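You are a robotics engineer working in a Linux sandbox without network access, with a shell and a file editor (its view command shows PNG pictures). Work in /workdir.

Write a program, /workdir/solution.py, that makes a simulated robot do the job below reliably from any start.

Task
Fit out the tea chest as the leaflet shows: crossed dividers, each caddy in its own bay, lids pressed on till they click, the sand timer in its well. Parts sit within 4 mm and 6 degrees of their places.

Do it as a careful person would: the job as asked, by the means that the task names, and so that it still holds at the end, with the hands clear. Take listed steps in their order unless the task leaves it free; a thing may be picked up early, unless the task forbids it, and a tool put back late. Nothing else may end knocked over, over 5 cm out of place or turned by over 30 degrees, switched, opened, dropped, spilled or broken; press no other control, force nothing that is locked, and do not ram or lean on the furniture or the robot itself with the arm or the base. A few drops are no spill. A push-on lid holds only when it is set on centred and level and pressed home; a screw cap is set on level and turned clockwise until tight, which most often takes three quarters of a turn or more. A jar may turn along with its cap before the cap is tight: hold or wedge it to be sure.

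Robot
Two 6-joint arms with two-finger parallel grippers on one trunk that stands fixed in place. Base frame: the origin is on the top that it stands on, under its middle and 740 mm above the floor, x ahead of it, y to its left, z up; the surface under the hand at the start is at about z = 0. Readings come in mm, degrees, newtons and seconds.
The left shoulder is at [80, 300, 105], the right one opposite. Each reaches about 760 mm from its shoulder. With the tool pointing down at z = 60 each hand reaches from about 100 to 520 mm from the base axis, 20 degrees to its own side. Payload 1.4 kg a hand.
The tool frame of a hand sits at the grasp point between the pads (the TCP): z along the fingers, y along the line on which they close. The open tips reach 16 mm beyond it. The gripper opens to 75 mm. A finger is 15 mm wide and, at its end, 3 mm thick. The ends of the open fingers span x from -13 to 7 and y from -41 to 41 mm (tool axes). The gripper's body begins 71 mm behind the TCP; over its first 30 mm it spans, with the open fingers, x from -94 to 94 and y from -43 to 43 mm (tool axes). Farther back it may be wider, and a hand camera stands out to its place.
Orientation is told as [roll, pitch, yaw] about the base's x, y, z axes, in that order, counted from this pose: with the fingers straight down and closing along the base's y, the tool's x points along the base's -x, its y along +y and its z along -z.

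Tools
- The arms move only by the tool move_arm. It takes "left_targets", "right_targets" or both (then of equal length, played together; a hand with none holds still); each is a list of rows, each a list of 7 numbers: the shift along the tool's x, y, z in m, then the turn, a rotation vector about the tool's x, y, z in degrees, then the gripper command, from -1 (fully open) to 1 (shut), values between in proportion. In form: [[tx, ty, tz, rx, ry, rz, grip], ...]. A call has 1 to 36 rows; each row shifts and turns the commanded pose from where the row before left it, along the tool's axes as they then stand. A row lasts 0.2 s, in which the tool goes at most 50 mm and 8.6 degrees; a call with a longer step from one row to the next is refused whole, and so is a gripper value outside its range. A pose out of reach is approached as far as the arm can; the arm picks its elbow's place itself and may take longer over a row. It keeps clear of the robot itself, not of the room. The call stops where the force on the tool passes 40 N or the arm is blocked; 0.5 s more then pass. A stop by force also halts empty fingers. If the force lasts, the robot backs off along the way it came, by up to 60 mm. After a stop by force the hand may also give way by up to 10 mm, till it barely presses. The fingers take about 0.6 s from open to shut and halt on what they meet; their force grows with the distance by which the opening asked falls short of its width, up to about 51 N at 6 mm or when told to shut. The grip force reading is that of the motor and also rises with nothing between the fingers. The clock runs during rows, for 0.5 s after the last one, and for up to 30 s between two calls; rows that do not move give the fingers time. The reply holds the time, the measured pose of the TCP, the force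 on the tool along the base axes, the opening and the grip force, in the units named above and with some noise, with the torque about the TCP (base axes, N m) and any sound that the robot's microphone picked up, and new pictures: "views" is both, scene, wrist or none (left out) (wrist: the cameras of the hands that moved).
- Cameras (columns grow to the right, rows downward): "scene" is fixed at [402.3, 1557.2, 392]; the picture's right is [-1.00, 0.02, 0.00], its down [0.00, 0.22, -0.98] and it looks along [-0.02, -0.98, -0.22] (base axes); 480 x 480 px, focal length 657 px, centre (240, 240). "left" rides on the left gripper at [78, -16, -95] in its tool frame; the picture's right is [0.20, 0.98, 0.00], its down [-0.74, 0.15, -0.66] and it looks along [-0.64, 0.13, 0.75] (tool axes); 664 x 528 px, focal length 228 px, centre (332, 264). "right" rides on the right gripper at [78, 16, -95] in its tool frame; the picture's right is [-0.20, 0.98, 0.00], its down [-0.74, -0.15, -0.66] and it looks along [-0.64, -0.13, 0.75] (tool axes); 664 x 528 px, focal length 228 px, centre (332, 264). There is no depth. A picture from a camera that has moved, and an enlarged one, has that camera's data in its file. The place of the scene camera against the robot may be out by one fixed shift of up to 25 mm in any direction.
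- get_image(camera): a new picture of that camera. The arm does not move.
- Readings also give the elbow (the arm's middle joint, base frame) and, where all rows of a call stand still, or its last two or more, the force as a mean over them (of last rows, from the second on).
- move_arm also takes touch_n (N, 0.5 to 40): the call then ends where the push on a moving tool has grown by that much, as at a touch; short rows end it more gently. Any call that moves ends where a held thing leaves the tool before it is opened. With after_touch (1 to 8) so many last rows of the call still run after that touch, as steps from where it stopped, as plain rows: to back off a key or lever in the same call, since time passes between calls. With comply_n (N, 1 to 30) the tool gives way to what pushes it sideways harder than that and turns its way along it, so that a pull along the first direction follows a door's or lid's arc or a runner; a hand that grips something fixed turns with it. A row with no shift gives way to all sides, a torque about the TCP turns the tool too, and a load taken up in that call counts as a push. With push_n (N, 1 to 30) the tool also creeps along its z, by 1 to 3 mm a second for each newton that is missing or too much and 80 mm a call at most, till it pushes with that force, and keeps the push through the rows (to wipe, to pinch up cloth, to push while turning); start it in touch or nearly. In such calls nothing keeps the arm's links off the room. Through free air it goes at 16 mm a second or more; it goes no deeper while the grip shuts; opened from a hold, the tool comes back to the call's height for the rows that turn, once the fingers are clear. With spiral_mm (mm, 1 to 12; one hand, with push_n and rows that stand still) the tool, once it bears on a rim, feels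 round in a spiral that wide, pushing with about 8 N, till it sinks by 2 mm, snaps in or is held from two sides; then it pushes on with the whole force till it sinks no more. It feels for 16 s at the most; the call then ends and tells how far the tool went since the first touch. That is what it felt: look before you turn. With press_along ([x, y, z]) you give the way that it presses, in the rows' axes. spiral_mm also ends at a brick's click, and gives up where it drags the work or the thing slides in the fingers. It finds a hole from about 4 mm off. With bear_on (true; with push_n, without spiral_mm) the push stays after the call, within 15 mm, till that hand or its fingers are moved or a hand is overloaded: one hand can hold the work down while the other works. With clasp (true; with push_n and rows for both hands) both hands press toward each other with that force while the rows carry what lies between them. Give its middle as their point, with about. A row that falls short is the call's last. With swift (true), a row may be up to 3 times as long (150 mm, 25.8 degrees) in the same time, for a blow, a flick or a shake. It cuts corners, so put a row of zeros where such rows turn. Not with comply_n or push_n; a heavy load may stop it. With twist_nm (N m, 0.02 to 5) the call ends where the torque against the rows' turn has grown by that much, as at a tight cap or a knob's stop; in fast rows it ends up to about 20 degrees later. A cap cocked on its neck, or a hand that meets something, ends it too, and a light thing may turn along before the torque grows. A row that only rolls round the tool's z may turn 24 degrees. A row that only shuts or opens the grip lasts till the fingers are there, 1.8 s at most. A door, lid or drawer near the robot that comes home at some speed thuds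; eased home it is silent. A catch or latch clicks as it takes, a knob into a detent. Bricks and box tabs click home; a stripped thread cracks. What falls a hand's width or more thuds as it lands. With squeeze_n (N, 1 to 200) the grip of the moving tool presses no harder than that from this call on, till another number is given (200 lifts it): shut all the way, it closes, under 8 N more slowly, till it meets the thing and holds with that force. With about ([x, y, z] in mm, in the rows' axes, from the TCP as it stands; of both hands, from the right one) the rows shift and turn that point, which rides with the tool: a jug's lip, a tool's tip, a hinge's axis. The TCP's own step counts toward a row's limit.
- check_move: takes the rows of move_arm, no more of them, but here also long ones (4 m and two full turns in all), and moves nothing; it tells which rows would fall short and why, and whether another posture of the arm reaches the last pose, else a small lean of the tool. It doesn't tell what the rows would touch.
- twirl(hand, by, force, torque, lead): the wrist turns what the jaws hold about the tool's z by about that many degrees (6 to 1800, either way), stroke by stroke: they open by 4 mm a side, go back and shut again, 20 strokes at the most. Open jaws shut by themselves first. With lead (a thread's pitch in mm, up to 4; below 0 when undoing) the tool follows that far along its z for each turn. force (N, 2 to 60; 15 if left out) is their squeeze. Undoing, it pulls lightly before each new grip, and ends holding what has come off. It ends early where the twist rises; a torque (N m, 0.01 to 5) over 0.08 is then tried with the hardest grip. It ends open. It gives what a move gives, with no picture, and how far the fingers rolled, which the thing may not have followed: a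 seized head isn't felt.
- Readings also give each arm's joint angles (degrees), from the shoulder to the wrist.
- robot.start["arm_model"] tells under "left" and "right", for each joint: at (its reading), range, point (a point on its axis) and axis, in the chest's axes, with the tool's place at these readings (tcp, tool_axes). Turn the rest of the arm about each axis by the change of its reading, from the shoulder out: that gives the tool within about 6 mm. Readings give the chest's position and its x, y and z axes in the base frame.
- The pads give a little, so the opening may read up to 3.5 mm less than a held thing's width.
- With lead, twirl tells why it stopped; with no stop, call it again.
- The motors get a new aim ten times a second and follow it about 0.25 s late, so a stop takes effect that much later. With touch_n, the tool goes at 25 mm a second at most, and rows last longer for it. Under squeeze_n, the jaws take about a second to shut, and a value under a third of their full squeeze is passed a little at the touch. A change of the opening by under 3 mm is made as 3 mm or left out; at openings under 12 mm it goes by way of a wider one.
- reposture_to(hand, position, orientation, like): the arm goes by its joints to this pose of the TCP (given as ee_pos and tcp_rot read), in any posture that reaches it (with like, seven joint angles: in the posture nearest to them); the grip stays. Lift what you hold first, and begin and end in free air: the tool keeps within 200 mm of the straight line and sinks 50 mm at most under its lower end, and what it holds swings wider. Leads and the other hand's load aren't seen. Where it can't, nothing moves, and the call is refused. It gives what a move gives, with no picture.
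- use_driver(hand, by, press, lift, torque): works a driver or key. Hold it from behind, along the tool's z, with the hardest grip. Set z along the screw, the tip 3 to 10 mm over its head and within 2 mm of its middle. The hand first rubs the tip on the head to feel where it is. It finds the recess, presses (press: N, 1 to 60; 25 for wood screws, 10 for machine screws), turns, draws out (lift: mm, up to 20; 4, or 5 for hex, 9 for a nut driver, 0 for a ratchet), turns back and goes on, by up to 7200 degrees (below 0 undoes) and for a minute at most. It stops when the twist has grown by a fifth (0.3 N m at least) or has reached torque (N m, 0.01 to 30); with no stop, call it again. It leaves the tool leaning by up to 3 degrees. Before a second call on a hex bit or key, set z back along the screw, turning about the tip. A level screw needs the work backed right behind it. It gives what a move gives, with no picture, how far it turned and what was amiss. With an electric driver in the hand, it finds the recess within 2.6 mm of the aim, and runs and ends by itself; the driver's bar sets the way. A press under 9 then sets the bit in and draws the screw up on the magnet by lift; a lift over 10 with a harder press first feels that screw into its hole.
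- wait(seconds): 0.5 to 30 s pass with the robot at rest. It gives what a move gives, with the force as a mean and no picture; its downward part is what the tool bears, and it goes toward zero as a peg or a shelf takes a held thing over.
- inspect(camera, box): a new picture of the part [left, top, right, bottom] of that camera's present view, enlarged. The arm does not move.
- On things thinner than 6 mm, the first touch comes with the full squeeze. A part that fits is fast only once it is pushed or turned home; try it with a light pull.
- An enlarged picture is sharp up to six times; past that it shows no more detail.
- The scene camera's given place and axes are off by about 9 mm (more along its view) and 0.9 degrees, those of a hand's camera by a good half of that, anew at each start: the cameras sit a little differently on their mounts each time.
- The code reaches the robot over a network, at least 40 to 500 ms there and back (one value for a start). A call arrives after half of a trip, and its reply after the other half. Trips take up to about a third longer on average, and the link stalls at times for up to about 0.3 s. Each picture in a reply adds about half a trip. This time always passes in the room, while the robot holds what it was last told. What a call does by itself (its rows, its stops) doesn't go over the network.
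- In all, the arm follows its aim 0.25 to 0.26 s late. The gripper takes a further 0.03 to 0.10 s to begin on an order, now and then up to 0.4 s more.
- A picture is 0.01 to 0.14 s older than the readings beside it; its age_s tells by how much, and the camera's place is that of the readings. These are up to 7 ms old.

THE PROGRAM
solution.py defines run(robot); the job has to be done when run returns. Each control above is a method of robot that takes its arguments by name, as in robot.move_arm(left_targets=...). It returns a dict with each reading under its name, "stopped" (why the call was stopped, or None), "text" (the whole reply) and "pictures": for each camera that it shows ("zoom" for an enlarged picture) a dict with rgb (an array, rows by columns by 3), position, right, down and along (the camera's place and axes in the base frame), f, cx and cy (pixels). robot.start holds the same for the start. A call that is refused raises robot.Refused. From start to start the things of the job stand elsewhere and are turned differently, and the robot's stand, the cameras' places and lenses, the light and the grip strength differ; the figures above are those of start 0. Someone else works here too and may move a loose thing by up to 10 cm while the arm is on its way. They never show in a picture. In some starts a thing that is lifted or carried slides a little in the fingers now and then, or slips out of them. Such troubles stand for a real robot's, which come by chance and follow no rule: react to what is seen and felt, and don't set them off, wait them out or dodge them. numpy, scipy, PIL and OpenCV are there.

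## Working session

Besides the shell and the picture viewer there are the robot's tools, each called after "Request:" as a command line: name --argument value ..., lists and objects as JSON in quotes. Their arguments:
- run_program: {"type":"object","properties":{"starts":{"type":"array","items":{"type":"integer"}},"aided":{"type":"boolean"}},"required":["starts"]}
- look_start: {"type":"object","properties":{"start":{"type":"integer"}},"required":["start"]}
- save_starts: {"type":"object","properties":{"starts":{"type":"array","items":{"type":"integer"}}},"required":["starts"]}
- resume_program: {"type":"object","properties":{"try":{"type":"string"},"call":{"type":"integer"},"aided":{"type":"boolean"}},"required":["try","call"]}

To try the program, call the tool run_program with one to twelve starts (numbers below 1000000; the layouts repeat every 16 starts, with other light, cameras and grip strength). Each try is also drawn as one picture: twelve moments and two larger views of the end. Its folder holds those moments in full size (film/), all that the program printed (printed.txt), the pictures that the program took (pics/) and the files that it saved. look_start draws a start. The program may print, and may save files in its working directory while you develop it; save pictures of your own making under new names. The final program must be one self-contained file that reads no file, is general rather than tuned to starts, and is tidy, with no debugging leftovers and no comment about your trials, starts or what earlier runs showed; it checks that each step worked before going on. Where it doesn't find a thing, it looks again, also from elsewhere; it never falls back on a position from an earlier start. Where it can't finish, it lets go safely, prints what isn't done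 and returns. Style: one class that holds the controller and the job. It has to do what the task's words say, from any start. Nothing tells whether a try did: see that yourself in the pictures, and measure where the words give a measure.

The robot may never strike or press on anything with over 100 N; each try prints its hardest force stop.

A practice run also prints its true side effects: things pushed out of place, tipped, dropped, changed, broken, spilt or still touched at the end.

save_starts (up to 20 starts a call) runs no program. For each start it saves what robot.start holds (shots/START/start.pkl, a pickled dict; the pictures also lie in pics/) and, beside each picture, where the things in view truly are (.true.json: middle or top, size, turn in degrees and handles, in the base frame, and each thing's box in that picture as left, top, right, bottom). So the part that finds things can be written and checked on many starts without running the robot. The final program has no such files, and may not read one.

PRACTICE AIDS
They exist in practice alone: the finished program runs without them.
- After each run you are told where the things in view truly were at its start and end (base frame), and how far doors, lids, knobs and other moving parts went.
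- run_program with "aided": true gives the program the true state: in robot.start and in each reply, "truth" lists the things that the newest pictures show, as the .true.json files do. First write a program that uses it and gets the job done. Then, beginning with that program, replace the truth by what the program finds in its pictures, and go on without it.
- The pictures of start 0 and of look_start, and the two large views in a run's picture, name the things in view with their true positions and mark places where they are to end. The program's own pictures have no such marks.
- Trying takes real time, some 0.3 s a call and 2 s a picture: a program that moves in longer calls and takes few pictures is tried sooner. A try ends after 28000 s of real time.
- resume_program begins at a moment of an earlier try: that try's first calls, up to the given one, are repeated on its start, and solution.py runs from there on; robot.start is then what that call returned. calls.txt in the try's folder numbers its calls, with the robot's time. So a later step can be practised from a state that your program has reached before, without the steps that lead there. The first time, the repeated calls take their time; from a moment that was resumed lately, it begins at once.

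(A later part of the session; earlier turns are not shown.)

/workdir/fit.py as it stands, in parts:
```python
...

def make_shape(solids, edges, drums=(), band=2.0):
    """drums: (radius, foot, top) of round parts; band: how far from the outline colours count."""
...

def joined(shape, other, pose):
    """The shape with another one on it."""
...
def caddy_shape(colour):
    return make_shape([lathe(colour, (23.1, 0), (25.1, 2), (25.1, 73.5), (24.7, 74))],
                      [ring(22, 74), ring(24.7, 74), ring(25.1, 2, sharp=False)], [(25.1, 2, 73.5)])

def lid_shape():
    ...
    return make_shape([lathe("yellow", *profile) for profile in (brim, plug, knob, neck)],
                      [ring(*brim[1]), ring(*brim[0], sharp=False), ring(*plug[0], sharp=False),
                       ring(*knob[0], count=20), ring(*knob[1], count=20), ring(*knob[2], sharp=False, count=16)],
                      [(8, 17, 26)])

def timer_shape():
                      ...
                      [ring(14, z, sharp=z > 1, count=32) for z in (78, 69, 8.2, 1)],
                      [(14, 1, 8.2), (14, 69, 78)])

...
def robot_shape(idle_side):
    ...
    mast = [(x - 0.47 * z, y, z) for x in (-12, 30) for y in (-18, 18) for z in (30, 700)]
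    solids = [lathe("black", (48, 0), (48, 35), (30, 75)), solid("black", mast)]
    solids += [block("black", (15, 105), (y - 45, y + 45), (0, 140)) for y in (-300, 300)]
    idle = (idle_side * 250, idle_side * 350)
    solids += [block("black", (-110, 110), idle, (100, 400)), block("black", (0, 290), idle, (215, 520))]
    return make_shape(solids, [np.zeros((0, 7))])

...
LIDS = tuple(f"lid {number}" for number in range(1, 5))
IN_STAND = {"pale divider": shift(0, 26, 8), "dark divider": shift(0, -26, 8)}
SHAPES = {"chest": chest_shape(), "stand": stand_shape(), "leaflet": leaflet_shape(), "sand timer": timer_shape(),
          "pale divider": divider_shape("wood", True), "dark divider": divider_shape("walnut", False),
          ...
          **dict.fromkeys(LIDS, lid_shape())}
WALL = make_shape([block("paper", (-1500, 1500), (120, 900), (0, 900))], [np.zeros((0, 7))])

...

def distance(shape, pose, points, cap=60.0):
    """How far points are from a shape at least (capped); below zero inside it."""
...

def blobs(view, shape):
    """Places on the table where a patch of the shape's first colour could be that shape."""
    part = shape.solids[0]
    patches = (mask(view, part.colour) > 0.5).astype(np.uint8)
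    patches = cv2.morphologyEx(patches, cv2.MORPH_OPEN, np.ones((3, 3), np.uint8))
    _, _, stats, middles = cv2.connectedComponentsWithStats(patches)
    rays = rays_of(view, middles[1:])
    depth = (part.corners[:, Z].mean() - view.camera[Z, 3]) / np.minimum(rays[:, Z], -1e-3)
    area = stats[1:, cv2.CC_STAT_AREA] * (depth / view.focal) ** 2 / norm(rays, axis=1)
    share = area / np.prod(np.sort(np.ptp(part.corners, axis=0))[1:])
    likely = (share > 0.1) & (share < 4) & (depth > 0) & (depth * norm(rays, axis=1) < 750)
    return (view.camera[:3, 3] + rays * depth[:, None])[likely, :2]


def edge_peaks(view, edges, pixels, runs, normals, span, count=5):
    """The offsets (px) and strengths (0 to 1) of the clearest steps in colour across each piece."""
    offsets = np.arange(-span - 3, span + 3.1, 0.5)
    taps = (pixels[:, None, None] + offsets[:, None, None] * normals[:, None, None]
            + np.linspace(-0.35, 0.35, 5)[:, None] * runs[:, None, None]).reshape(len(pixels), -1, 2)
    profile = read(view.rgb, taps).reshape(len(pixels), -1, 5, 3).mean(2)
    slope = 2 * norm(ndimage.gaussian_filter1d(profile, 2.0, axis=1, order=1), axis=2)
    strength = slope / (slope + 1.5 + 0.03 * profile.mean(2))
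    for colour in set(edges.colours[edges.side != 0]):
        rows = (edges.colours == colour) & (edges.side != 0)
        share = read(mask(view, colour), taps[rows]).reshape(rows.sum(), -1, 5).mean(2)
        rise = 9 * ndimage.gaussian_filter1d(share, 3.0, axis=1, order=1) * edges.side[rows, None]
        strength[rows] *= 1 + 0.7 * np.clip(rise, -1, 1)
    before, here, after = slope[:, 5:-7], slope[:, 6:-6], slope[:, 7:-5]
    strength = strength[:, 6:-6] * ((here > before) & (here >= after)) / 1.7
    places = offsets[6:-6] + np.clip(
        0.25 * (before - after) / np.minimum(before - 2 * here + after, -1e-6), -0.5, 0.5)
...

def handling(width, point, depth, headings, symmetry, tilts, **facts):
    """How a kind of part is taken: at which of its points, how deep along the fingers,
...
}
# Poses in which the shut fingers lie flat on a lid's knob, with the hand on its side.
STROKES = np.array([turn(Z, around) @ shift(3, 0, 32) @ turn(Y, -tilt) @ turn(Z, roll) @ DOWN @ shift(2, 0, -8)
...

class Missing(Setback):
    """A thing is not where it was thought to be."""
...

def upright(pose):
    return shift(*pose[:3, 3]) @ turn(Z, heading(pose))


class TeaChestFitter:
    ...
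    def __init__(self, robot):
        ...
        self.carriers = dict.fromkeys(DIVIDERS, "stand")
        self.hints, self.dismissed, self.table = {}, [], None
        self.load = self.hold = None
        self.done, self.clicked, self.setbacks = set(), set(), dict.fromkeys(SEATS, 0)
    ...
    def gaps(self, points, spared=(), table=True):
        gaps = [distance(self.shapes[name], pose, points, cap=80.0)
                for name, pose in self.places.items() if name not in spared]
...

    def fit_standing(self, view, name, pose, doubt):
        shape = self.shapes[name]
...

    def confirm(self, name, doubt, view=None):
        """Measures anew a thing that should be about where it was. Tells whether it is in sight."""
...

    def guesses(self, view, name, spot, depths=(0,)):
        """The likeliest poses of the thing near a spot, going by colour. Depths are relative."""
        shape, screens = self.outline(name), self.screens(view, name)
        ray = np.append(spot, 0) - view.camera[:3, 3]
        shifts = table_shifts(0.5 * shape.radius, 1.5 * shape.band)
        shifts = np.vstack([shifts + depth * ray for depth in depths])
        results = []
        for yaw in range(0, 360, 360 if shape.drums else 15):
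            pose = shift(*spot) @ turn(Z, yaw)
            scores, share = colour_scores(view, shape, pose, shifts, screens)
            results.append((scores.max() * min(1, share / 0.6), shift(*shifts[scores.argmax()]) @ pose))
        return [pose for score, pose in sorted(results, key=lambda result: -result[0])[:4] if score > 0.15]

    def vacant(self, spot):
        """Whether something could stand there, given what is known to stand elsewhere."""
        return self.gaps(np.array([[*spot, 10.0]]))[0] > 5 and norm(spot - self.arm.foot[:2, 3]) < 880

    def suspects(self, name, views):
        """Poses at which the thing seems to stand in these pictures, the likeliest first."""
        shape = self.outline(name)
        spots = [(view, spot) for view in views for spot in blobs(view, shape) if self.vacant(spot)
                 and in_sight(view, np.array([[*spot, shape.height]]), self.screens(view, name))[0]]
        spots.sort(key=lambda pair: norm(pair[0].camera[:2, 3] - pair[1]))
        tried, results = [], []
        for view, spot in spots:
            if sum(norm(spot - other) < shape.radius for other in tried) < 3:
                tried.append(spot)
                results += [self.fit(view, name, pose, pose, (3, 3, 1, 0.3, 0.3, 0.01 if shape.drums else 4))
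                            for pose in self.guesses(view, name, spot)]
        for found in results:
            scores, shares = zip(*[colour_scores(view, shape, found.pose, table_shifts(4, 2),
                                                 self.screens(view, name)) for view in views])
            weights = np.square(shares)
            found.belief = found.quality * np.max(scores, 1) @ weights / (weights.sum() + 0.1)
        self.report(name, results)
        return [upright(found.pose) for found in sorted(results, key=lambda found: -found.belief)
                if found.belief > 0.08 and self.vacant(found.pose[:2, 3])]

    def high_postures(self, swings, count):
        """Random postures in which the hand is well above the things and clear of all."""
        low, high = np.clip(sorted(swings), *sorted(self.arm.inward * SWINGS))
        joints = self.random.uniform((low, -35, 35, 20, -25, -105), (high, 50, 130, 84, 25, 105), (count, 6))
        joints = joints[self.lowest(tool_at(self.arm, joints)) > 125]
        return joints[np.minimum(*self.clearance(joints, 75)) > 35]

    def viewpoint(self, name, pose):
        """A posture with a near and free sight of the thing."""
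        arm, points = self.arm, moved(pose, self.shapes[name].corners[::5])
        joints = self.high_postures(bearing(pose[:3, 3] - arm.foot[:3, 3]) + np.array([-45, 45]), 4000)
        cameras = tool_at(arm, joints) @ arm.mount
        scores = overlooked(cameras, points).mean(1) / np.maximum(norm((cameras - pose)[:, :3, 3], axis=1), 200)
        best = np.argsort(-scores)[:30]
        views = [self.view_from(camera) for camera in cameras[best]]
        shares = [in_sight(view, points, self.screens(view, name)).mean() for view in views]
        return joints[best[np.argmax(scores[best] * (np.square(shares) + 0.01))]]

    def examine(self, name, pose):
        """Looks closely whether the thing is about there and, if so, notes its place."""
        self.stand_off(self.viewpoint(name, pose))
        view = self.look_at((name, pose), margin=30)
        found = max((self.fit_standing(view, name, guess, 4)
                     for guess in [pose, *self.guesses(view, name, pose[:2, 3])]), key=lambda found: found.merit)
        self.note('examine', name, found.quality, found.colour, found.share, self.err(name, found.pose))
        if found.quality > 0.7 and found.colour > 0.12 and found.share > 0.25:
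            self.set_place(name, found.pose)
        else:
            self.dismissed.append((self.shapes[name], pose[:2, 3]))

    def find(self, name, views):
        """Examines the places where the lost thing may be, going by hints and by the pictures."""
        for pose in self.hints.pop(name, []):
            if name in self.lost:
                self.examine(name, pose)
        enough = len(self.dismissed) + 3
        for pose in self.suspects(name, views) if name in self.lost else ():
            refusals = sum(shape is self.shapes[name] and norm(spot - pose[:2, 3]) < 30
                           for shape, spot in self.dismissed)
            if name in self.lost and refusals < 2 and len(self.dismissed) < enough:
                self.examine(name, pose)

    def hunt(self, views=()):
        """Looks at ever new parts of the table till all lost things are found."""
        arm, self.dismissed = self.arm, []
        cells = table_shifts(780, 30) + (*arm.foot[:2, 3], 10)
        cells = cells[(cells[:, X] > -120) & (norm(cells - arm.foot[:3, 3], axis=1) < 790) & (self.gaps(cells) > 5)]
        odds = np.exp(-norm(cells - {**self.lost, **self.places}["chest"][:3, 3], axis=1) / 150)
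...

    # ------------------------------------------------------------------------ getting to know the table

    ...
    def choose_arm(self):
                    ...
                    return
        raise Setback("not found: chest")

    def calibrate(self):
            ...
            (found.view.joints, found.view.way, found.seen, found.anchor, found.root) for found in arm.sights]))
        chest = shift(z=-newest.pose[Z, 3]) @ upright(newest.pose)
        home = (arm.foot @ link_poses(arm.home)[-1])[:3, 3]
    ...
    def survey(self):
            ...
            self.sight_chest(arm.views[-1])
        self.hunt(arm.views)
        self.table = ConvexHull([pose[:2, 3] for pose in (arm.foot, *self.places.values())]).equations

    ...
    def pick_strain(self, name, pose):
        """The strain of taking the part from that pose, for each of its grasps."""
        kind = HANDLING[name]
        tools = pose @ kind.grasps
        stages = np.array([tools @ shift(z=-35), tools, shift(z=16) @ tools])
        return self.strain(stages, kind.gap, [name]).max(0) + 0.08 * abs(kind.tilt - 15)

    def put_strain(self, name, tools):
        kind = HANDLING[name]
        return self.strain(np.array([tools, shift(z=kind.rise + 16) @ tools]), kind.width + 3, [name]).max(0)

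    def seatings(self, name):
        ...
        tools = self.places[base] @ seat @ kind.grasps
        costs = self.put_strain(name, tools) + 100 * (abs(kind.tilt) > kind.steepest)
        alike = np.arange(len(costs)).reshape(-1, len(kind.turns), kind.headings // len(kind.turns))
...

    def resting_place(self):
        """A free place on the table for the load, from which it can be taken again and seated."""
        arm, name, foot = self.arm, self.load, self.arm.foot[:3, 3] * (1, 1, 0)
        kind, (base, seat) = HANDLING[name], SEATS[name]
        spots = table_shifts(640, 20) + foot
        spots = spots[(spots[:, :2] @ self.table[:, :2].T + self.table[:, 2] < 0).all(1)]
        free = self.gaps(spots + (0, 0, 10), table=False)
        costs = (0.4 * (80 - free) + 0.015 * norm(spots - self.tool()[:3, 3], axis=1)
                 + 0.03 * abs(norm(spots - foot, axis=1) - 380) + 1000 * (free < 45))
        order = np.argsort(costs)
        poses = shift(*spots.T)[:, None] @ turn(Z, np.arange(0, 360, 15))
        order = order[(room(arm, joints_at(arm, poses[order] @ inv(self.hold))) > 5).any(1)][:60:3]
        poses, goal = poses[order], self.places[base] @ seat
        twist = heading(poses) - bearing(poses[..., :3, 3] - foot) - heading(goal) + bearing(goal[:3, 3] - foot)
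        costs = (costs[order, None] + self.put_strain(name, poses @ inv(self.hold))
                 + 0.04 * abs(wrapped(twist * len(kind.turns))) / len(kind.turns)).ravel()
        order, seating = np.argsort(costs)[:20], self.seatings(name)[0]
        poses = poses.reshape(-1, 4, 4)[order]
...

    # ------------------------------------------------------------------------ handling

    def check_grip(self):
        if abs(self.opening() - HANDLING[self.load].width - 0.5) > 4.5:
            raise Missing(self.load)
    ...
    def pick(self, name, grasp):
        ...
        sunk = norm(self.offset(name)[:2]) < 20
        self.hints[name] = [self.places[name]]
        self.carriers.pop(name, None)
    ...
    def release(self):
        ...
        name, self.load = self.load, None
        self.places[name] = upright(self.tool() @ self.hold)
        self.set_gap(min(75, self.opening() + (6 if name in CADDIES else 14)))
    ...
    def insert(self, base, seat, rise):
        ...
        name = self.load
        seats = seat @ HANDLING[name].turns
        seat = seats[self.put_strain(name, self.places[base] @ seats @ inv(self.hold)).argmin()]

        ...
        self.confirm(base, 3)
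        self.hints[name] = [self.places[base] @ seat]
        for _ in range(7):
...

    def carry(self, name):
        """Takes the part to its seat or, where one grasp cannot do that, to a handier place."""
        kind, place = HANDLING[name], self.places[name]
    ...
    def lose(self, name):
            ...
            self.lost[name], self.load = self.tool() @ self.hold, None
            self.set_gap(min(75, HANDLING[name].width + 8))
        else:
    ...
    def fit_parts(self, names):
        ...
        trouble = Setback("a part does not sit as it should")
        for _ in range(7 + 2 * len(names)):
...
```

```bash
cd /workdir && cat > e5.py <<'E'
from ed import *
between(B,'def distance(',None,'''def around(points, corners, margin):
    """Which points lie within the margin of the corners' bounding box."""
    return ((points > corners.min(0) - margin) & (points < corners.max(0) + margin)).all(1)


def distance(shape, pose, points, cap=80.0):
    """How far points are from a shape at least (capped); below zero inside it."""
    local = moved(inv(pose), points.reshape(-1, 3))
    gaps = np.full(len(local), cap)
    near = np.flatnonzero(around(local, shape.corners, cap))
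    for part in shape.solids:
        close = near[around(local[near], part.corners, cap)]
        gaps[close] = np.minimum(gaps[close], (part.planes[:, :3] @ local[close].T + part.planes[:, 3:]).max(0))
    return gaps.reshape(points.shape[:-1])
''')
sub(B,'def around(','def boxed(');sub(B,'flatnonzero(around(','flatnonzero(boxed(');sub(B,'near[around(','near[boxed(')
sub(B,'''solid("black", mast)]
''','''solid("black", mast),
              block("black", (-38, 38), (-36, 36), (0, 95))]
''')
sub(D,'distance(self.shapes[name], pose, points, cap=80.0)','distance(self.shapes[name], pose, points)')
sub(D,'''        joints = joints[self.lowest(tool_at(self.arm, joints)) > 125]
''','''        wrists = link_poses(joints * (0, 1, 1, 1, 1, 1))[4]
        joints = joints[(wrists[:, X, 3] > 80) & (self.lowest(tool_at(self.arm, joints)) > 125)]
''')
E
python e5.py; cat t2.py; ls runs | tail -30; cat lg; cat th.py; cat x3.py
```

```text
import solution as S,os,tracemalloc,resource
from solution import *
from replay import Replay
from mont import mont
r=Replay('027_start172');os.makedirs('rp',exist_ok=True);os.chdir('rp');V=[]
class D2(Dev):
    def look(s,p=None):
        v=super().look(p)
        if s.robot.n>=53 and 'robot' in s.places:
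            c=pixels_of(v,np.array([[0,0,60.]]))[0]
            if (c>0).all() and (c<(664,400)).all() and len(V)<4:
                im=np.clip(v.rgb*1.8,0,255).astype('u1').copy()
                for part in s.shapes['robot'].solids[:2]:
                    for t in ConvexHull(part.corners).simplices:
                        for a,b in((0,1),(1,2),(0,2)):
                            P=np.linspace(part.corners[t[a]],part.corners[t[b]],60);P=P[moved(inv(v.camera),P)[:,2]>20]
                            for q in pixels_of(v,P): cv2.circle(im,(int(q[0]),int(q[1])),0,(0,255,0),-1)
                V.append(im);print(s.robot.n,v.camera[:3,3])
        return v
try: D2(Rec2(r)).run()
except SystemExit as e: print(e)
print(resource.getrusage(0).ru_maxrss/1000)
mont(V,'../v/a.png',2,0.8)
024_start1
024_start2
024_start3
024_start4
024_start5
024_start7
025_start10
025_start11
025_start12
025_start13
025_start14
025_start9
026_start10
026_start102
026_start104
026_start11
026_start111
026_start96
027_start161
027_start162
027_start163
027_start164
027_start165
027_start167
027_start169
027_start170
027_start171
027_start172
027_start173
027_start174
#!/bin/bash
for d in runs/$1*; do echo "== $d"; grep -E "${2:-TROUBLE|CRASH|END|REPLY|rest|Error|Setback}" $d/log.txt | grep -v "'snap'" | cut -c1-${3:-170}; done
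import sys
from ld import load
R=load(sys.argv[1],False);last={}
for r in R[int(sys.argv[2])-1:int(sys.argv[3])]:
    for t in r['out'].get('truth',[]):
        v=(t['centre'],t['yaw'],t['tilt'])
        if any(k in t['name'] for k in sys.argv[4:]) and v not in last.setdefault(t['name'],[]): last[t['name']].append(v);print(r['n']+1,t['name'][-5:],*map(int,t['centre']),int(t['yaw']),t['tilt'],end=' | ')
print()
def run(robot):
    d=Dev(Rec2(robot));d.survey()
    for n in sorted(LIDS,key=lambda n:norm((d.places[n]-d.arm.foot)[:2,3]))[1:]:
      for k in range(2):
        if norm((d.places[n]-d.arm.foot)[:2,3])<560: break
        try: d.carry(n)
        except Setback as e:
            d.note('TROUBLE',repr(e))
            if isinstance(e,Missing): d.lose(e.name);d.hunt()
            if d.load: d.set_down()
```

```bash
cd /workdir && grep -l "TROUBLE" runs/*/log.txt | wc -l; grep "TROUBLE Missing" runs/*/log.txt | awk -F'Missing' '{print $2}' | sort | uniq -c; du -sh runs; df -h . | tail -1; cat replay.py
```

```text
19
      4 ('the blue caddy is not where it was')
      1 ('the chest is not where it was')
      3 ('the green caddy is not where it was')
      3 ('the lid 1 is not where it was')
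      2 ('the lid 3 is not where it was')
      6 ('the lid 4 is not where it was')
      2 ('the red caddy is not where it was')
      1 ('the sand timer is not where it was')
2.7G	runs
/dev/vda        252G  4.3G   77G   6% /
import sys,os,numpy as np
from PIL import Image
from ld import load
class Replay:
    Refused=KeyError
    def __init__(s,run): s.R=load(run,False);s.i=0;s.start=s.get()
    def get(s):
        o=dict(s.R[s.i]['out']);s.i+=1
        o['pictures']={c:dict(p,rgb=np.array(Image.open('/workdir/'+p['file']).convert('RGB'))) for c,p in o['pictures'].items()};return o
    def __getattr__(s,name):
        def f(**k):
            if s.i>=len(s.R) or s.R[s.i]['name']!=name: raise SystemExit(f'diverged at {s.i}')
            return s.get()
        return f
if __name__=='__main__':
    import solution
    r=Replay(sys.argv[1]);os.makedirs('rp',exist_ok=True);os.chdir('rp');os.system('rm -f *.jpg');solution.run(r)
```

```bash
cd /workdir && cat ld.py && cat > slips.py <<'E'
import sys,glob,numpy as np
from ld import load
for d in sorted(sum([glob.glob(f'runs/{p}*') for p in sys.argv[1:]],[])):
    try: R=load(d[5:],False)
    except Exception: continue
    for i,(a,b) in enumerate(zip(R,R[1:])):
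        if b['name']!='move_arm': continue
        h='left' if 'left_targets' in b['args'] else 'right'
        P=[r for r in R[:i+1] if r['name']=='move_arm' and h+'_targets' in r['args']]
        if not P: continue
        a=P[-1]
        if a['args'][h+'_targets'][-1][6]==1 and a['out'][h+'_opening']>4 and b['out'][h+'_opening']<a['out'][h+'_opening']-3.5:
            T=[t for r in R[i+1:i+14] for t in r['out'].get('truth',[])];T0=[t for r in R[:i] for t in r['out'].get('truth',[])]
            new={(t['name'][-5:],*map(int,t['centre']),t['tilt']) for t in T if all(np.linalg.norm(np.subtract(t['centre'],u['centre']))>3 for u in T0)}
            print(d[5:],b['n'],len(b['args'][h+'_targets']),a['out'][h+'_opening'],np.int_(a['out'][h+'_ee_pos']),np.int_(b['out'][h+'_ee_pos']),list(new)[:2])
E
python slips.py 01 02
```

```text
import pickle,glob,numpy as np
from PIL import Image
def load(run,rgb=True):
    out=[]
    with open(f'runs/{run}/rec.pkl','rb') as f:
        while True:
            try: out.append(pickle.load(f))
            except EOFError: break
    files=sorted(glob.glob(f'runs/{run}/pics/*.png'));nums=sorted(set(int(x.split('/')[-1].split('_')[0]) for x in files));k=0
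    for r in out:
        if r['out']['pictures']:
            for c,p in r['out']['pictures'].items():
                p['file']=f'runs/{run}/pics/{nums[k]:03d}_{c}.png'
                if rgb: p['rgb']=np.array(Image.open(p['file']).convert('RGB'))
            k+=1
    return out
024_start4 349 27 14.5 [518 610  50] [504 439 193] [('y lid', 519, 491, 14, 0)]
025_start11 317 24 14.6 [588 583  49] [477 507 153] [('y lid', 524, 540, 14, 0)]
025_start13 331 24 14.6 [324 167  46] [382  11 188] [('y lid', 390, 87, 14, 0)]
025_start9 441 20 27.1 [286 114  91] [287 114 150] [('timer', 290, 98, 39, 0)]
025_start9 442 3 7.8 [287 114 150] [287 114 150] [('timer', 290, 98, 39, 0)]
026_start104 163 30 48.5 [134 -62  90] [135 -63 146] [('caddy', 162, -57, 37, 0)]
026_start104 164 3 29.0 [135 -63 146] [136 -63 147] [('caddy', 162, -57, 37, 0)]
026_start11 396 27 14.6 [665 519  45] [578 384 170] [('y lid', 607, 420, 25, 92), ('y lid', 639, 427, 14, 1)]
026_start11 421 23 14.6 [636 430  46] [517 339  58] [('y lid', 501, 319, 14, 0)]
027_start165 187 18 49.0 [261 205  88] [263 205 181] [('caddy', 356, 233, 25, 90), ('caddy', 362, 242, 25, 90)]
027_start165 188 3 23.8 [263 205 181] [263 205 181] [('caddy', 356, 233, 25, 90)]
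```

```bash
cd /workdir && cat > e6.py <<'E'
from ed import *
# ---- shapes
between(B,'def make_shape(','def joined(','''def make_shape(solids, edges=(), drums=(), band=2.0, leans=(0,), mark=None):
    """drums: the radius, foot and top of round parts; band: how far from the outline colours
    count; leans: those at which it can lie; mark: a colour and points that tell its lower end."""
    corners = np.vstack([part.corners for part in solids])
    middle = (corners.min(0) + corners.max(0)) / 2
    return SimpleNamespace(solids=solids, edges=np.vstack([np.zeros((0, 7)), *edges]), drums=drums,
                           band=band, leans=leans, mark=mark, corners=corners, middle=middle,
                           patch=solids[0].corners.mean(0), height=corners[:, Z].max(),
                           radius=norm(corners - middle, axis=1).max())


def leaning(shape, angle):
    """The pose in which the shape leans by that angle and just touches the table."""
    pose = turn(Y, angle) @ shift(z=-shape.middle[Z])
    return shift(z=-moved(pose, shape.corners)[..., Z].min(-1)) @ pose


def settled(shape, pose):
    """The pose tipped to the nearest lean at which the shape can lie."""
    tip = min(shape.leans - lean(pose), key=abs)
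    pivot = shift(*pose[:3, 3]) @ turn(Z, bearing(pose[:3, Z]))
    return pivot @ turn(Y, tip) @ inv(pivot) @ pose


''')
sub(B,'make_shape(solids, [np.zeros((0, 7))])','make_shape(solids)')
sub(B,'(0, 900))], [np.zeros((0, 7))])','(0, 900))])')
sub(B,'''ring(25.1, 2, sharp=False)], [(25.1, 2, 73.5)])''','''ring(25.1, 2, sharp=False)], [(25.1, 2, 73.5)],
                      leans=(0, 90), mark=(colour, ring(11, 0, count=12)[:, :3]))''')
sub(B,'ring(*plug[0], sharp=False)','ring(*plug[0])')
sub(B,'[(8, 17, 26)])','[(8, 17, 26)], leans=(0, 135))')
sub(B,'[(14, 1, 8.2), (14, 69, 78)])','''[(14, 1, 8.2), (14, 69, 78)],
                      leans=(0, 90), mark=("ink", ring(3, 19, count=12)[:, :3]))''')
# ---- vision
between(C,'def blobs(','def edge_peaks(','''def blobs(view, shape):
    """Points at which a patch of the shape's first colour could be that shape's first solid."""
    part = shape.solids[0]
    patches = (mask(view, part.colour) > 127).astype(np.uint8)
    patches = cv2.morphologyEx(patches, cv2.MORPH_OPEN, np.ones((3, 3), np.uint8))
    _, _, stats, middles = cv2.connectedComponentsWithStats(patches)
    rays = rays_of(view, middles[1:])
    depth = (shape.patch[Z] - view.camera[Z, 3]) / np.minimum(rays[:, Z], -1e-3)
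    area = stats[1:, cv2.CC_STAT_AREA] * (depth / view.focal) ** 2 / norm(rays, axis=1)
    share = area / np.prod(np.sort(np.ptp(part.corners, axis=0))[1:])
    likely = (share > 0.1) & (share < 4) & (depth > 0) & (depth * norm(rays, axis=1) < 750)
    return (view.camera[:3, 3] + rays * depth[:, None])[likely]


def end_for_end(shape, pose):
    return pose @ shift(z=shape.height) @ turn(Y, 180)


def mark_score(view, shape, pose, screens):
    """From 1 where the mark of the lower end shows as in that pose to -1 where it is lacking."""
    colour, points = shape.mark
    eye = moved(inv(pose), [view.camera[:3, 3]])[0]
    opaque = [part.colour != "glass" for part in shape.solids]
    open_to_eye = cast(shape, eye, points - eye, grown=-0.1)[opaque].min(0) > 1
    points = moved(pose, points)
    shown = 2 * painted(view, colour, pixels_of(view, points)[None])[0] - 1
    return np.mean(shown * open_to_eye * in_sight(view, points, screens))


''')
E
python e6.py; cat fits.py; cat mont.py
```

```text
from fit import *
import fit,pickle
from ld import load
from PIL import Image
from mont import mont
np.set_printoptions(suppress=True,linewidth=200,precision=2)
def fits(run,test=lambda d:True):
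    R=load(run,False)
    with open(f'runs/{run}/fits.pkl','rb') as f:
        while True:
            try: d=SimpleNamespace(**pickle.load(f))
            except EOFError: return
            if not test(d): continue
            p=dict(list(R[d.n-1]['out']['pictures'].values())[0]);p['rgb']=np.array(Image.open(p['file']).convert('RGB'))
            d.view=make_view(p,d.gains);d.view.camera=d.camera;d.tool=d.camera@inv(d.mount);d.run=run
            P=dict(d.places)
            if d.load: P[d.load]=d.tool@d.hold
            d.screens=[(hand_shape(d.opening),d.tool)]+[(SHAPES[k],v) for k,v in P.items() if k in SHAPES and k not in(d.name,'wall')]
            yield d
def draw(v,*ms):
    im=np.clip(v.rgb*1.3,0,255).astype('u1').copy()
    for m in ms:
        if m:
            for a in pixels_of(v,m.edges.points): cv2.circle(im,(int(a[0]+.5),int(a[1]+.5)),1,(0,255,0),-1)
    return im
import sys,numpy as np
from PIL import Image
def mont(files,out,cols=3,size=None):
    ims=[Image.open(f).convert('RGB') if isinstance(f,str) else Image.fromarray(f) for f in files]
    if size: ims=[i.resize((int(i.width*size),int(i.height*size)),Image.LANCZOS) for i in ims]
    w=max(i.width for i in ims);h=max(i.height for i in ims)
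    rows=(len(ims)+cols-1)//cols
    M=Image.new('RGB',(w*min(cols,len(ims)),h*rows))
    for k,i in enumerate(ims): M.paste(i,((k%cols)*w,(k//cols)*h))
    M.save(out)
if __name__=='__main__':
    mont(sys.argv[4:],sys.argv[1],int(sys.argv[2]),float(sys.argv[3]))
```

```bash
cd /workdir && python build.py && cat > t8.py <<'E'
from fits import *
import glob
V=[]
for run in sorted(glob.glob('runs/02[67]*')):
    run=run[5:];seen={};out=[]
    def test(d):
        if (d.name in CADDIES or d.name=='sand timer') and d.load!=d.name and d.spread[0]==4 and d.quality>.75 and seen.get(d.name,0)<1+(d.name=='sand timer'):
            seen[d.name]=seen.get(d.name,0)+1;return True
    try:
      for d in fits(run,test):
        s=SHAPES[d.name];a=mark_score(d.view,s,d.out,d.screens);b=mark_score(d.view,s,end_for_end(s,d.out),d.screens)
        e=d.camera[:3,3]-d.out[:3,3]
        out.append(f'{d.name[0]} {a-b:.1f}'+(f' ({a:.1f} el{np.degrees(np.arcsin(e[2]/norm(e))):.0f})' if d.name[0]=='s' else ''))
        if d.name[0]=='s' or a-b<0: V.append(draw(d.view))
    except Exception as e: print(e)
    print(run,*out,sep=' | ')
mont(V[:12],'v/a.png',4,0.45)
E
python t8.py
```

```text
026_start10 | g 0.2 | y -0.0 | b 0.2 | r 0.2 | s 1.0 (1.0 el63)
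026_start102 | b 0.0 | r 0.2 | y 0.0 | g 0.0 | s 1.0 (1.0 el61)
026_start104 | g 0.0 | r 0.2 | b 0.0 | y 0.0 | s 1.1 (1.0 el51)
026_start11 | r 0.5 | g 1.0 | y 0.0 | b 0.0 | s 1.0 (1.0 el63)
026_start111 | b 0.1 | r 0.4 | g 0.1 | y 0.0 | s 2.0 (1.0 el44) | s 1.0 (1.0 el65)
026_start96 | b 0.0 | y -0.0 | r 0.3 | g 1.0 | s 1.0 (1.0 el63)
027_start161
027_start162 | g 0.0 | y -0.2 | b 0.0 | r 1.0 | s 1.0 (1.0 el60)
027_start163 | y -0.0 | g 0.0 | b 0.2 | r 0.2 | s 1.0 (1.0 el61)
027_start164 | y 0.2 | g 0.2 | r 0.8 | b 0.7 | s 1.0 (1.0 el61)
027_start165 | b 1.0 | y 0.0 | g 0.0
027_start167
027_start169
027_start170 | g 0.2 | y 0.0 | b 0.2 | r 0.3 | s 1.0 (1.0 el64)
027_start171 | r 0.6 | g 0.0 | y -0.0 | b 0.0 | s 1.0 (1.0 el61)
027_start172
027_start173
027_start174
```

View /workdir/v/a.png

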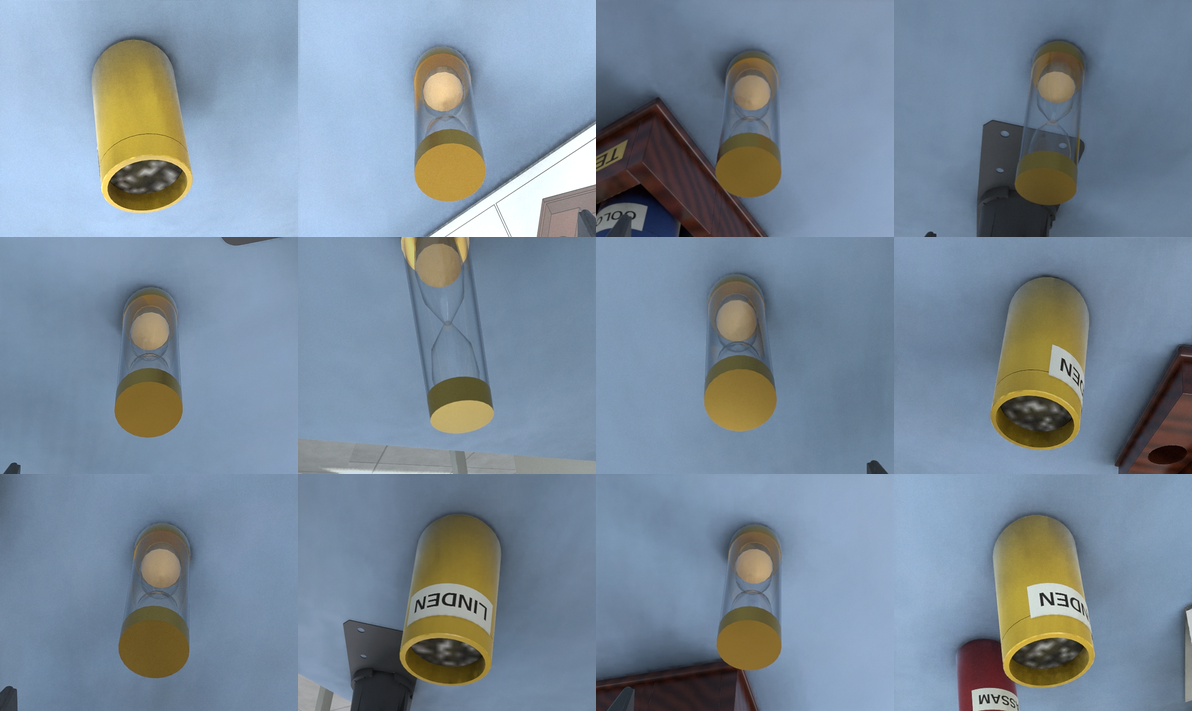

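```bash
cd /workdir && cat > e7.py <<'E'
from ed import *
sub(B,'mark=(colour, ring(11, 0, count=12)[:, :3])','mark=(colour, ring(15, 0), (-1, -0.45))')
sub(B,'mark=("ink", ring(3, 19, count=12)[:, :3])','mark=("ink", ring(3, 19), (-0.75, 1))')
sub(B,'''    """drums: the radius, foot and top of round parts; band: how far from the outline colours
    count; leans: those at which it can lie; mark: a colour and points that tell its lower end."""
''','''    """Gathers what is known of a thing's looks.

    drums: the radius, foot and top of round parts. band: how far from the outline colours count.
    leans: those at which it can lie. mark: what tells its lower end, as a colour, a ring that has
    it, and the range of the cosine to the axis from which that can be seen.
    """
''')
between(C,'def mark_score(','def edge_peaks(','''def mark_score(view, shape, pose, screens):
    """1 where the mark of the lower end shows as in that pose, -1 where it lacks, 0 if hidden."""
    colour, marks, (low, high) = shape.mark
    points = moved(pose, marks[:, :3])
    ray = view.camera[:3, 3] - points.mean(0)
    if low < ray @ pose[:3, Z] / norm(ray) < high and in_sight(view, points, screens).mean() > 0.9:
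        return 2 * np.percentile(painted(view, colour, pixels_of(view, points)[None]), 12) - 1
    return 0.0


''')
# ---- handling
between(D,'def handling(','# Poses in which the shut','''def handling(width, point, depth, headings, symmetry, tilts, leans=(0,), **facts):
    """How a kind of part is taken and put.

    The fingers meet it at the point, that deep beyond the tool's origin, from so many headings
    and at these tilts; it may be let go at these leans. gap is the opening on the way to it, rise
    how deep it goes into its seat, steepest the hand's greatest tilt for seating it.
    """
    tilt, around = grid(tilts, np.arange(headings) * 360 / headings)
    grasps = turn(Z, around) @ shift(*point) @ turn(Y, -tilt) @ DOWN @ shift(z=-depth)
    return SimpleNamespace(width=width, point=point, grasps=grasps, tilt=tilt, around=around,
                           dislike=0.08 * abs(tilt - 15), headings=headings, leans=leans,
                           turns=turn(Z, np.arange(symmetry) * 360 / symmetry), **facts)


def righting(width, point, leans, steepest, **facts):
    """How a fallen part is taken: best at a tilt to its axis that lets the hand stand it up."""
    kind = handling(width, point, 8, 2, 1, range(-180, 180, 4), leans, rise=0, **facts)
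    kind.dislike = np.interp(abs(kind.tilt), (steepest - 12, steepest, steepest + 4), (0, 5, 40))
    return kind


TILTS = (-36, -24, -12, 0, 8, 15, 22, 30, 37, 44, 50, 56, 62)
HANDLING = {
    **dict.fromkeys(DIVIDERS, handling(6, (19, 0, 28), 8, 2, 2, TILTS[3:-2],
                                       gap=32, squeeze=50, rise=43, steepest=50)),
    **dict.fromkeys(CADDIES, handling(50, (0, 0, 66), 8, 24, 1, TILTS,
                                      gap=75, squeeze=30, rise=43, steepest=44)),
    **dict.fromkeys(LIDS, handling(16, (0, 0, 21.5), 10, 24, 24, TILTS[:-2],
                                   gap=40, squeeze=40, rise=7, steepest=30)),
    TIMER: handling(28, (0, 0, 72), 8, 24, 24, TILTS, gap=55, squeeze=20, rise=25, steepest=37),
}
RIGHTING = {
    **dict.fromkeys(CADDIES, righting(50, (0, 0, 42), (0, -90, 90), 52, gap=68, squeeze=30)),
    **dict.fromkeys(LIDS, righting(50, (0, 0, 8), (-50, 50, -65, 65, -135, 135), 104, gap=68, squeeze=30)),
    TIMER: righting(28, (0, 0, 72), (0, -90, 90), 60, gap=46, squeeze=20),
}
''')
sub(B,'''IN_STAND =''','''TIMER = "sand timer"
IN_STAND =''')
for f in (B,D):
    s=open(f).read().replace('"sand timer"','TIMER').replace('TIMER = TIMER','TIMER = "sand timer"');open(f,'w').write(s)
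sub(D,'''class Missing(''','''class Defeat(Exception):
    """The job cannot be finished."""


class Missing(''')
sub(D,'''def upright(pose):
    return shift(*pose[:3, 3]) @ turn(Z, heading(pose))
''','''def fallen(pose):
    return lean(pose) > 25


def kind_of(name, pose):
    return (RIGHTING if fallen(pose) else HANDLING)[name]
''')
sub(D,'@ upright(newest.pose)','@ settled(self.shapes["chest"], newest.pose)')
sub(D,'self.load = self.hold = None','self.load = self.hold = self.kind = None')
between(D,'    def fit_standing(','    def confirm(','''    def fit_resting(self, view, name, pose, doubt, height_doubt=0.6):
        """Matches a thing that keeps its lean."""
        shape = self.shapes[name]
        pivot = shift(*moved(pose, [shape.middle if fallen(pose) else (0, 0, shape.height)])[0])
        spin = 0.003 + 1.5 * fallen(pose) if shape.drums else 0.4
        found = self.fit(view, name, pose, pivot, (doubt, doubt, height_doubt * doubt, 0.4, 0.4, spin * doubt))
        step = to_step(inv(pivot) @ found.pose @ inv(pose) @ pivot) * (1, 1, 1, 0, 0, 1)
        found.pose = pivot @ to_pose(step) @ inv(pivot) @ pose
        return found

''')
s=open(D).read().replace('fit_standing','fit_resting');open(D,'w').write(s)
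between(D,'    def guesses(','    def high_postures(','''    def guesses(self, view, name, spot, depths=(0,)):
        """The likeliest poses of a thing whose patch of colour is seen towards a spot.

        Depths are relative. Once the work has begun, the thing may also have fallen over.
        """
        shape, screens = self.outline(name), self.screens(view, name)
        ray = spot - view.camera[:3, 3]
        shifts = table_shifts(0.5 * shape.radius, 1.5 * shape.band)
        shifts = np.vstack([shifts + depth * ray for depth in depths])
        poses = []
        for angle in shape.leans if self.table else (0,):
            results = []
            for yaw in range(0, 360, 360 if shape.drums and not angle else 15):
                pose = turn(Z, yaw) @ leaning(shape, angle)
                way = spot - moved(pose, [shape.patch])[0]
                pose = shift(*way - ray * way[Z] / ray[Z]) @ pose
                scores, share = colour_scores(view, shape, pose, shifts, screens)
                results.append((scores.max() * min(1, share / 0.6), shift(*shifts[scores.argmax()]) @ pose))
            poses += [pose for score, pose in sorted(results, key=lambda result: -result[0])[:4] if score > 0.15]
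        return poses

    def vacant(self, spot):
        """Whether something could be there, given what is known to be elsewhere."""
        return self.gaps(np.array([[*spot[:2], 10.0]]))[0] > 5 and norm(spot - self.arm.foot[:3, 3]) < 885

    def suspects(self, name, views):
        """Poses at which the thing seems to be in these pictures, the likeliest first."""
        shape = self.outline(name)
        spots = [(view, spot) for view in views for spot in blobs(view, shape) if self.vacant(spot)
                 and in_sight(view, np.array([[*spot[:2], shape.height]]), self.screens(view, name))[0]]
        spots.sort(key=lambda pair: norm(pair[0].camera[:2, 3] - pair[1][:2]))
        tried, results = [], []
        for view, spot in spots:
            if sum(norm(spot - other) < shape.radius for other in tried) < 3:
                tried.append(spot)
                results += [self.fit(view, name, pose, shift(*moved(pose, [shape.middle])[0]), (3, 3, 1, 0.3, 0.3, 4))
                            for pose in self.guesses(view, name, spot)]
        for found in results:
            scores, shares = zip(*[colour_scores(view, shape, found.pose, table_shifts(4, 2),
                                                 self.screens(view, name)) for view in views])
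            weights = np.square(shares)
            found.belief = found.quality * np.max(scores, 1) @ weights / (weights.sum() + 0.1)
        self.report(name, results)
        return [settled(shape, found.pose) for found in sorted(results, key=lambda found: -found.belief)
                if found.belief > 0.08 and self.vacant(found.pose[:3, 3])]

''')
between(D,'    def viewpoint(','    # ------------------------------------------------------------------------ getting to know','''    def viewpoint(self, name, pose):
        """A posture with a near, free and new sight of the thing; aslant if it has fallen."""
        arm, points = self.arm, moved(pose, self.shapes[name].corners[::5])
        joints = self.high_postures(bearing(pose[:3, 3] - arm.foot[:3, 3]) + np.array([-45, 45]), 4000)
        cameras = tool_at(arm, joints) @ arm.mount
        rays = (cameras - pose)[:, :3, 3]
        scores = overlooked(cameras, points).mean(1) / np.maximum(norm(rays, axis=1), 200)
        for camera in self.outlooks:
            scores *= np.clip(norm((cameras - camera)[:, :3, 3], axis=1) / 100, 0.5, 1)
        if fallen(pose):
            scores *= np.where(abs(abs(rays @ pose[:3, Z]) / norm(rays, axis=1) - 0.62) < 0.1, 1, 0.3)
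        best = np.argsort(-scores)[:30]
        views = [self.view_from(camera) for camera in cameras[best]]
        shares = [in_sight(view, points, self.screens(view, name)).mean() for view in views]
        index = best[self.choose(-scores[best] * (np.square(shares) + 0.01), tool_at(arm, joints[best])) or 0]
        self.outlooks.append(cameras[index])
        return joints[index]

    def examine(self, name, pose):
        """Looks closely whether the thing is about there and which way up, and notes its place."""
        shape = self.shapes[name]
        for _ in range(3):
            self.stand_off(self.viewpoint(name, pose))
            view = self.look_at((name, pose), margin=30)
            guesses = [pose, *self.guesses(view, name, moved(pose, [shape.patch])[0])]
            found = max((self.fit_resting(view, name, guess, 4) for guess in guesses),
                        key=lambda found: found.merit * found.quality)
            self.note('examine', name, found.quality, found.colour, found.share, lean(found.pose), self.err(name, found.pose))
            if found.quality < 0.7 or found.colour < 0.12 or found.share < 0.25:
                break
            pose, other, verdict = found.pose, end_for_end(shape, found.pose), 1
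            if shape.mark and self.table:
                screens = self.screens(view, name)
                verdict = mark_score(view, shape, pose, screens) - mark_score(view, shape, other, screens)
                self.note('verdict', verdict)
            if abs(verdict) > 0.5:
                self.set_place(name, pose if verdict > 0 else other)
                return
        self.dismissed.append((shape, pose[:2, 3]))

    def find(self, name, views):
        """Examines the places where the lost thing may be, going by hints and by the pictures."""
        if name in self.hints:
            self.examine(name, self.hints.pop(name))
        enough = len(self.dismissed) + 3
        for pose in self.suspects(name, views) if name in self.lost else ():
            refusals = sum(shape is self.shapes[name] and norm(spot - pose[:2, 3]) < 30
                           for shape, spot in self.dismissed)
            if name in self.lost and refusals < 2 and len(self.dismissed) < enough:
                self.examine(name, pose)

    def hunt(self, views=()):
        """Looks at ever new parts of the table till all lost things are found."""
        arm = self.arm
        cells = table_shifts(780, 30) + (*arm.foot[:2, 3], 10)
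        cells = cells[(cells[:, X] > -120) & (norm(cells - arm.foot[:3, 3], axis=1) < 790) & (self.gaps(cells) > 5)]
        odds = np.exp(-norm(cells - {**self.lost, **self.places}["chest"][:3, 3], axis=1) / 150)
        for name in self.lost.keys() & self.hints:
            odds += 20 * np.exp(-norm(cells[:, :2] - self.lost[name][:2, 3], axis=1) / 60)
        for count in range(36):
            if count % 12 == 0:
                self.dismissed, self.outlooks = [], []
            for name in [name for name in self.lost if name not in self.carriers]:
                self.find(name, views)
            if not self.lost:
                return
            for view in views:
                seen = in_sight(view, cells, self.screens(view, None))
                odds *= 1 - overlooked(view.camera, cells) * np.where(seen, 0.95, 0.2)
            postures = self.high_postures(arm.inward * SWINGS, 2000)
            gains = [overlooked(camera, cells) @ odds for camera in tool_at(arm, postures) @ arm.mount]
            self.stand_off(postures[np.argmax(gains)])
            views = [self.look()]
        raise Defeat("not found: " + ", ".join(self.lost))

''')
sub(D,'self.hints, self.dismissed, self.table = {}, [], None','self.hints, self.dismissed, self.outlooks, self.table = {}, [], [], None')
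sub(D,'raise Setback("not found: chest")','raise Defeat("not found: chest")')
sub(D,'self.places.values())]).equations','self.places.values())])')
sub(D,'self.hints[name] = [self.places[name]]','self.hints[name] = self.places[name]',5)
sub(D,'self.hints[name] = [self.places[base] @ seat]','self.hints[name] = self.places[base] @ seat')
sub(D,'''        kind = HANDLING[name]
        tools = pose @ kind.grasps''','''        kind = kind_of(name, pose)
        tools = pose @ kind.grasps''')
sub(D,'.max(0) + 0.08 * abs(kind.tilt - 15)','.max(0) + kind.dislike')
between(D,'    def resting_place(','    # ------------------------------------------------------------------------ handling','''    def resting_place(self):
        """A free place on the table for the load, from which it can be taken again and seated.

        What cannot be stood up yet is laid with its top towards the arm.
        """
        arm, name, foot = self.arm, self.load, self.arm.foot[:3, 3] * (1, 1, 0)
        shape, (base, seat), sides = self.shapes[name], SEATS[name], len(HANDLING[name].turns)
        spots = table_shifts(640, 20) + foot
        spots = spots[(spots[:, :2] @ self.table.equations[:, :2].T + self.table.equations[:, 2] < 0).all(1)]
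        free = self.gaps(spots + (0, 0, 10), table=False)
        costs = (0.4 * (80 - free) + 0.015 * norm(spots - self.tool()[:3, 3], axis=1)
                 + 0.03 * abs(norm(spots - foot, axis=1) - 380))
        spot, yaw, angle = grid(np.flatnonzero(free > 45)[::2], range(0, 360, 15), self.kind.leans)
        poses = shift(*spots[spot].T) @ turn(Z, yaw) @ leaning(shape, self.kind.leans)[np.searchsorted([0], [0])[0]]
        goal = self.places[base] @ seat

''')
E
echo
```

```text
(no output)
```

```bash
cd /workdir && python - <<'E'
s=open('e7.py').read()
s=s[:s.index("between(D,'    def resting_place(")]
open('e7.py','w').write(s)
E
python e7.py && cat > e8.py <<'E'
from ed import *
between(D,'    def resting_place(','    # ------------------------------------------------------------------------ handling','''    def free_spots(self):
        """Spots on the table with room for a part, the handiest first, and their costs."""
        foot, sides = self.arm.foot[:3, 3] * (1, 1, 0), self.table.equations
        spots = table_shifts(640, 20) + foot
        spots = spots[(spots[:, :2] @ sides[:, :2].T + sides[:, 2] < 0).all(1)]
        free = self.gaps(spots + (0, 0, 10), table=False)
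        costs = (0.4 * (80 - free) + 0.015 * norm(spots - self.tool()[:3, 3], axis=1)
                 + 0.03 * abs(norm(spots - foot, axis=1) - 380) + 1000 * (free < 45))
        return spots[np.argsort(costs)], np.sort(costs)

    def resting_place(self):
        """A free place on the table for the load, from which it can be taken again and seated.

        What cannot be stood up yet is laid with its top towards the arm.
        """
        arm, name, foot = self.arm, self.load, self.arm.foot[:3, 3]
        shape, (base, seat), sides = self.shapes[name], SEATS[name], len(HANDLING[name].turns)
        goal, seating, (spots, spot_costs) = self.places[base] @ seat, self.seatings(name)[0], self.free_spots()
        for angle in self.kind.leans:
            poses = shift(*spots.T)[:, None] @ turn(Z, np.arange(0, 360, 15)) @ leaning(shape, angle)
            usable = np.flatnonzero((room(arm, joints_at(arm, poses @ inv(self.hold))) > 5).any(1))[:60:3]
            poses = poses[usable].reshape(-1, 4, 4)
            facing = turn(Z, -bearing(poses[:, :3, 3] - foot)) @ poses
            twist = wrapped(sides * (heading(facing) - heading(goal) + bearing(goal[:3, 3] - foot))) / sides
            costs = (spot_costs[usable].repeat(24) + self.put_strain(name, poses @ inv(self.hold), self.kind)
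                     + (8 * facing[:, X, Z] if angle else 0.04 * abs(twist)))
            order = np.argsort(costs)[:20]
            for index in order:
                rest = settled(shape, poses[index])
                costs[index] += min(50, (self.pick_strain(name, rest) + (0 if fallen(rest) else seating)).min()) / 2
            best = self.choose(costs[order], poses[order] @ inv(self.hold))
            if best is not None:
                self.note('rest', angle, poses[order[best]][:2, 3], costs[order[best]])
                return poses[order[best]]
        raise Setback(f"there is no room to put the {name} down")

''')
sub(D,'''    def put_strain(self, name, tools):
        kind = HANDLING[name]
''','''    def put_strain(self, name, tools, kind):
''')
sub(D,'self.put_strain(name, tools) + 100','self.put_strain(name, tools, kind) + 100')
sub(D,'''        seats = seat @ HANDLING[name].turns
        seat = seats[self.put_strain(name, self.places[base] @ seats @ inv(self.hold)).argmin()]''','''        seats = seat @ self.kind.turns
        seat = seats[self.put_strain(name, self.places[base] @ seats @ inv(self.hold), self.kind).argmin()]''')
sub(D,'HANDLING[self.load].width','self.kind.width')
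sub(D,'''        kind = HANDLING[name]
        self.visit(name, grasp)''','''        kind = self.kind = kind_of(name, self.places[name])
        self.visit(name, grasp)''')
sub(D,'upright(self.tool() @ self.hold)','settled(self.shapes[name], self.tool() @ self.hold)')
sub(D,'HANDLING[name].width + 8','self.kind.width + 8')
sub(D,'''    def carry(self, name):
''','''    def stand_up(self, name):
        """Turns a fallen part as far towards upright as one grasp can, and looks how it then rests."""
        place, outward = self.places[name], (self.places[name] - self.arm.foot)[:3, 3]
        yaw = bearing(place[:3, Z] if lean(place) < 170 else outward)
        self.places[name] = shift(*place[:3, 3]) @ turn(Z, yaw) @ turn(Y, lean(place))
        grasps = RIGHTING[name].grasps
        index = self.choose(self.pick_strain(name, self.places[name]), self.places[name] @ grasps)
        if index is None:
            raise Setback(f"the fallen {name} is out of reach")
        self.note('stand up', name, wrapped(yaw - bearing(outward)), RIGHTING[name].tilt[index], self.pick_strain(name, self.places[name])[index], self.posture(self.places[name] @ grasps[index]).round())
        self.pick(name, grasps[index])
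        self.set_down()
        self.lose(name)

    def carry(self, name):
''')
sub(D,'''                if not self.sits(name):
                    self.carry(name)''','''                if fallen(self.places[name]):
                    self.stand_up(name)
                    continue
                if not self.sits(name):
                    self.carry(name)''')
sub(D,'range(7 + 2 * len(names))','range(10 + 2 * len(names))')
sub(D,'except (Setback, self.robot.Refused) as trouble','except (Setback, Defeat, self.robot.Refused) as trouble')
sub(D,'''        self.hunt(arm.views)
''','''        self.hunt(arm.views)
''')
E
python e8.py; grep -n "upright(" src/*.py; cat > x5.py <<'E'
class Drop(Dev):
    """Development only: lets go of loads on the way, to practise the recovery."""
    budget={}
    def send(s,aims,**k):
        if s.load and len(aims)>12 and not k and s.budget.get(s.load,0)>0 and s.kind is HANDLING[s.load]:
            s.budget[s.load]-=1;n=int(s.rng.uniform(.15,s.late)*len(aims))
            Dev.send(s,aims[:n]);s.arm.gap=min(75,s.opening()+10);s.note('DROP',s.load,s.tool()[:3,3]);Dev.send(s,aims[n:n+4]);s.arm.gap=0
            Dev.send(s,[s.arm.aim]*8);return False
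        return super().send(aims,**k)
def run(robot):
    import traceback
    d=Drop(Rec2(robot));d.rng=np.random.default_rng(int(robot.start['left_ee_pos'][0]*10));d.late=.6
    d.survey();d.budget={n:3 for n in (*CADDIES[:4],TIMER)}
    for n in (TIMER,*CADDIES[2:]):
        for k in range(9):
            try:
                d.hunt()
                if d.load: d.set_down()
                if fallen(d.places[n]): d.stand_up(n)
                elif d.budget[n]:
                    c=d.pick_strain(n,d.places[n]);i=d.choose(c,d.places[n]@HANDLING[n].grasps);d.pick(n,HANDLING[n].grasps[i])
                    d.lift(60);d.glide(d.tool()@turn(Y,d.rng.uniform(-15,15))@turn(X,d.rng.choice([-1,1])*25));d.budget[n]-=1;d.note('DROP',n,d.tool()[:3,3])
                    d.set_gap(75);d.set_gap(0);d.check_grip()
                else: break
            except Setback as e:
                d.note('TROUBLE',repr(e))
                if isinstance(e,Missing): d.lose(e.name)
            except Defeat as e: d.note('DEFEAT',e);d.lost={};break
            except Exception: d.note('CRASH',traceback.format_exc()[-700:]);return
    d.note('END')
E
python build.py dev.py x5.py; python -m pyflakes fit.py; cat > t2.py <<'E'
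import solution as S,os,resource,sys,time
from solution import *
from replay import Replay
r=Replay(sys.argv[1]);os.makedirs('rp',exist_ok=True);os.chdir('rp')
try: S.run(r)
except SystemExit as e: print(e)
print(resource.getrusage(0).ru_maxrss/1000,time.process_time())
E
python t2.py 027_start172; tail -5 rp/log.txt
```

```text
diverged at 39
252.492 16.595468486
[23 11s] leaflet 0.56
[39 16s] find red caddy 3 | b0.30 q0.87 c0.43 [ 0.6 -8.  -3.5 13.1]
python3.13: No module named pyflakes
```

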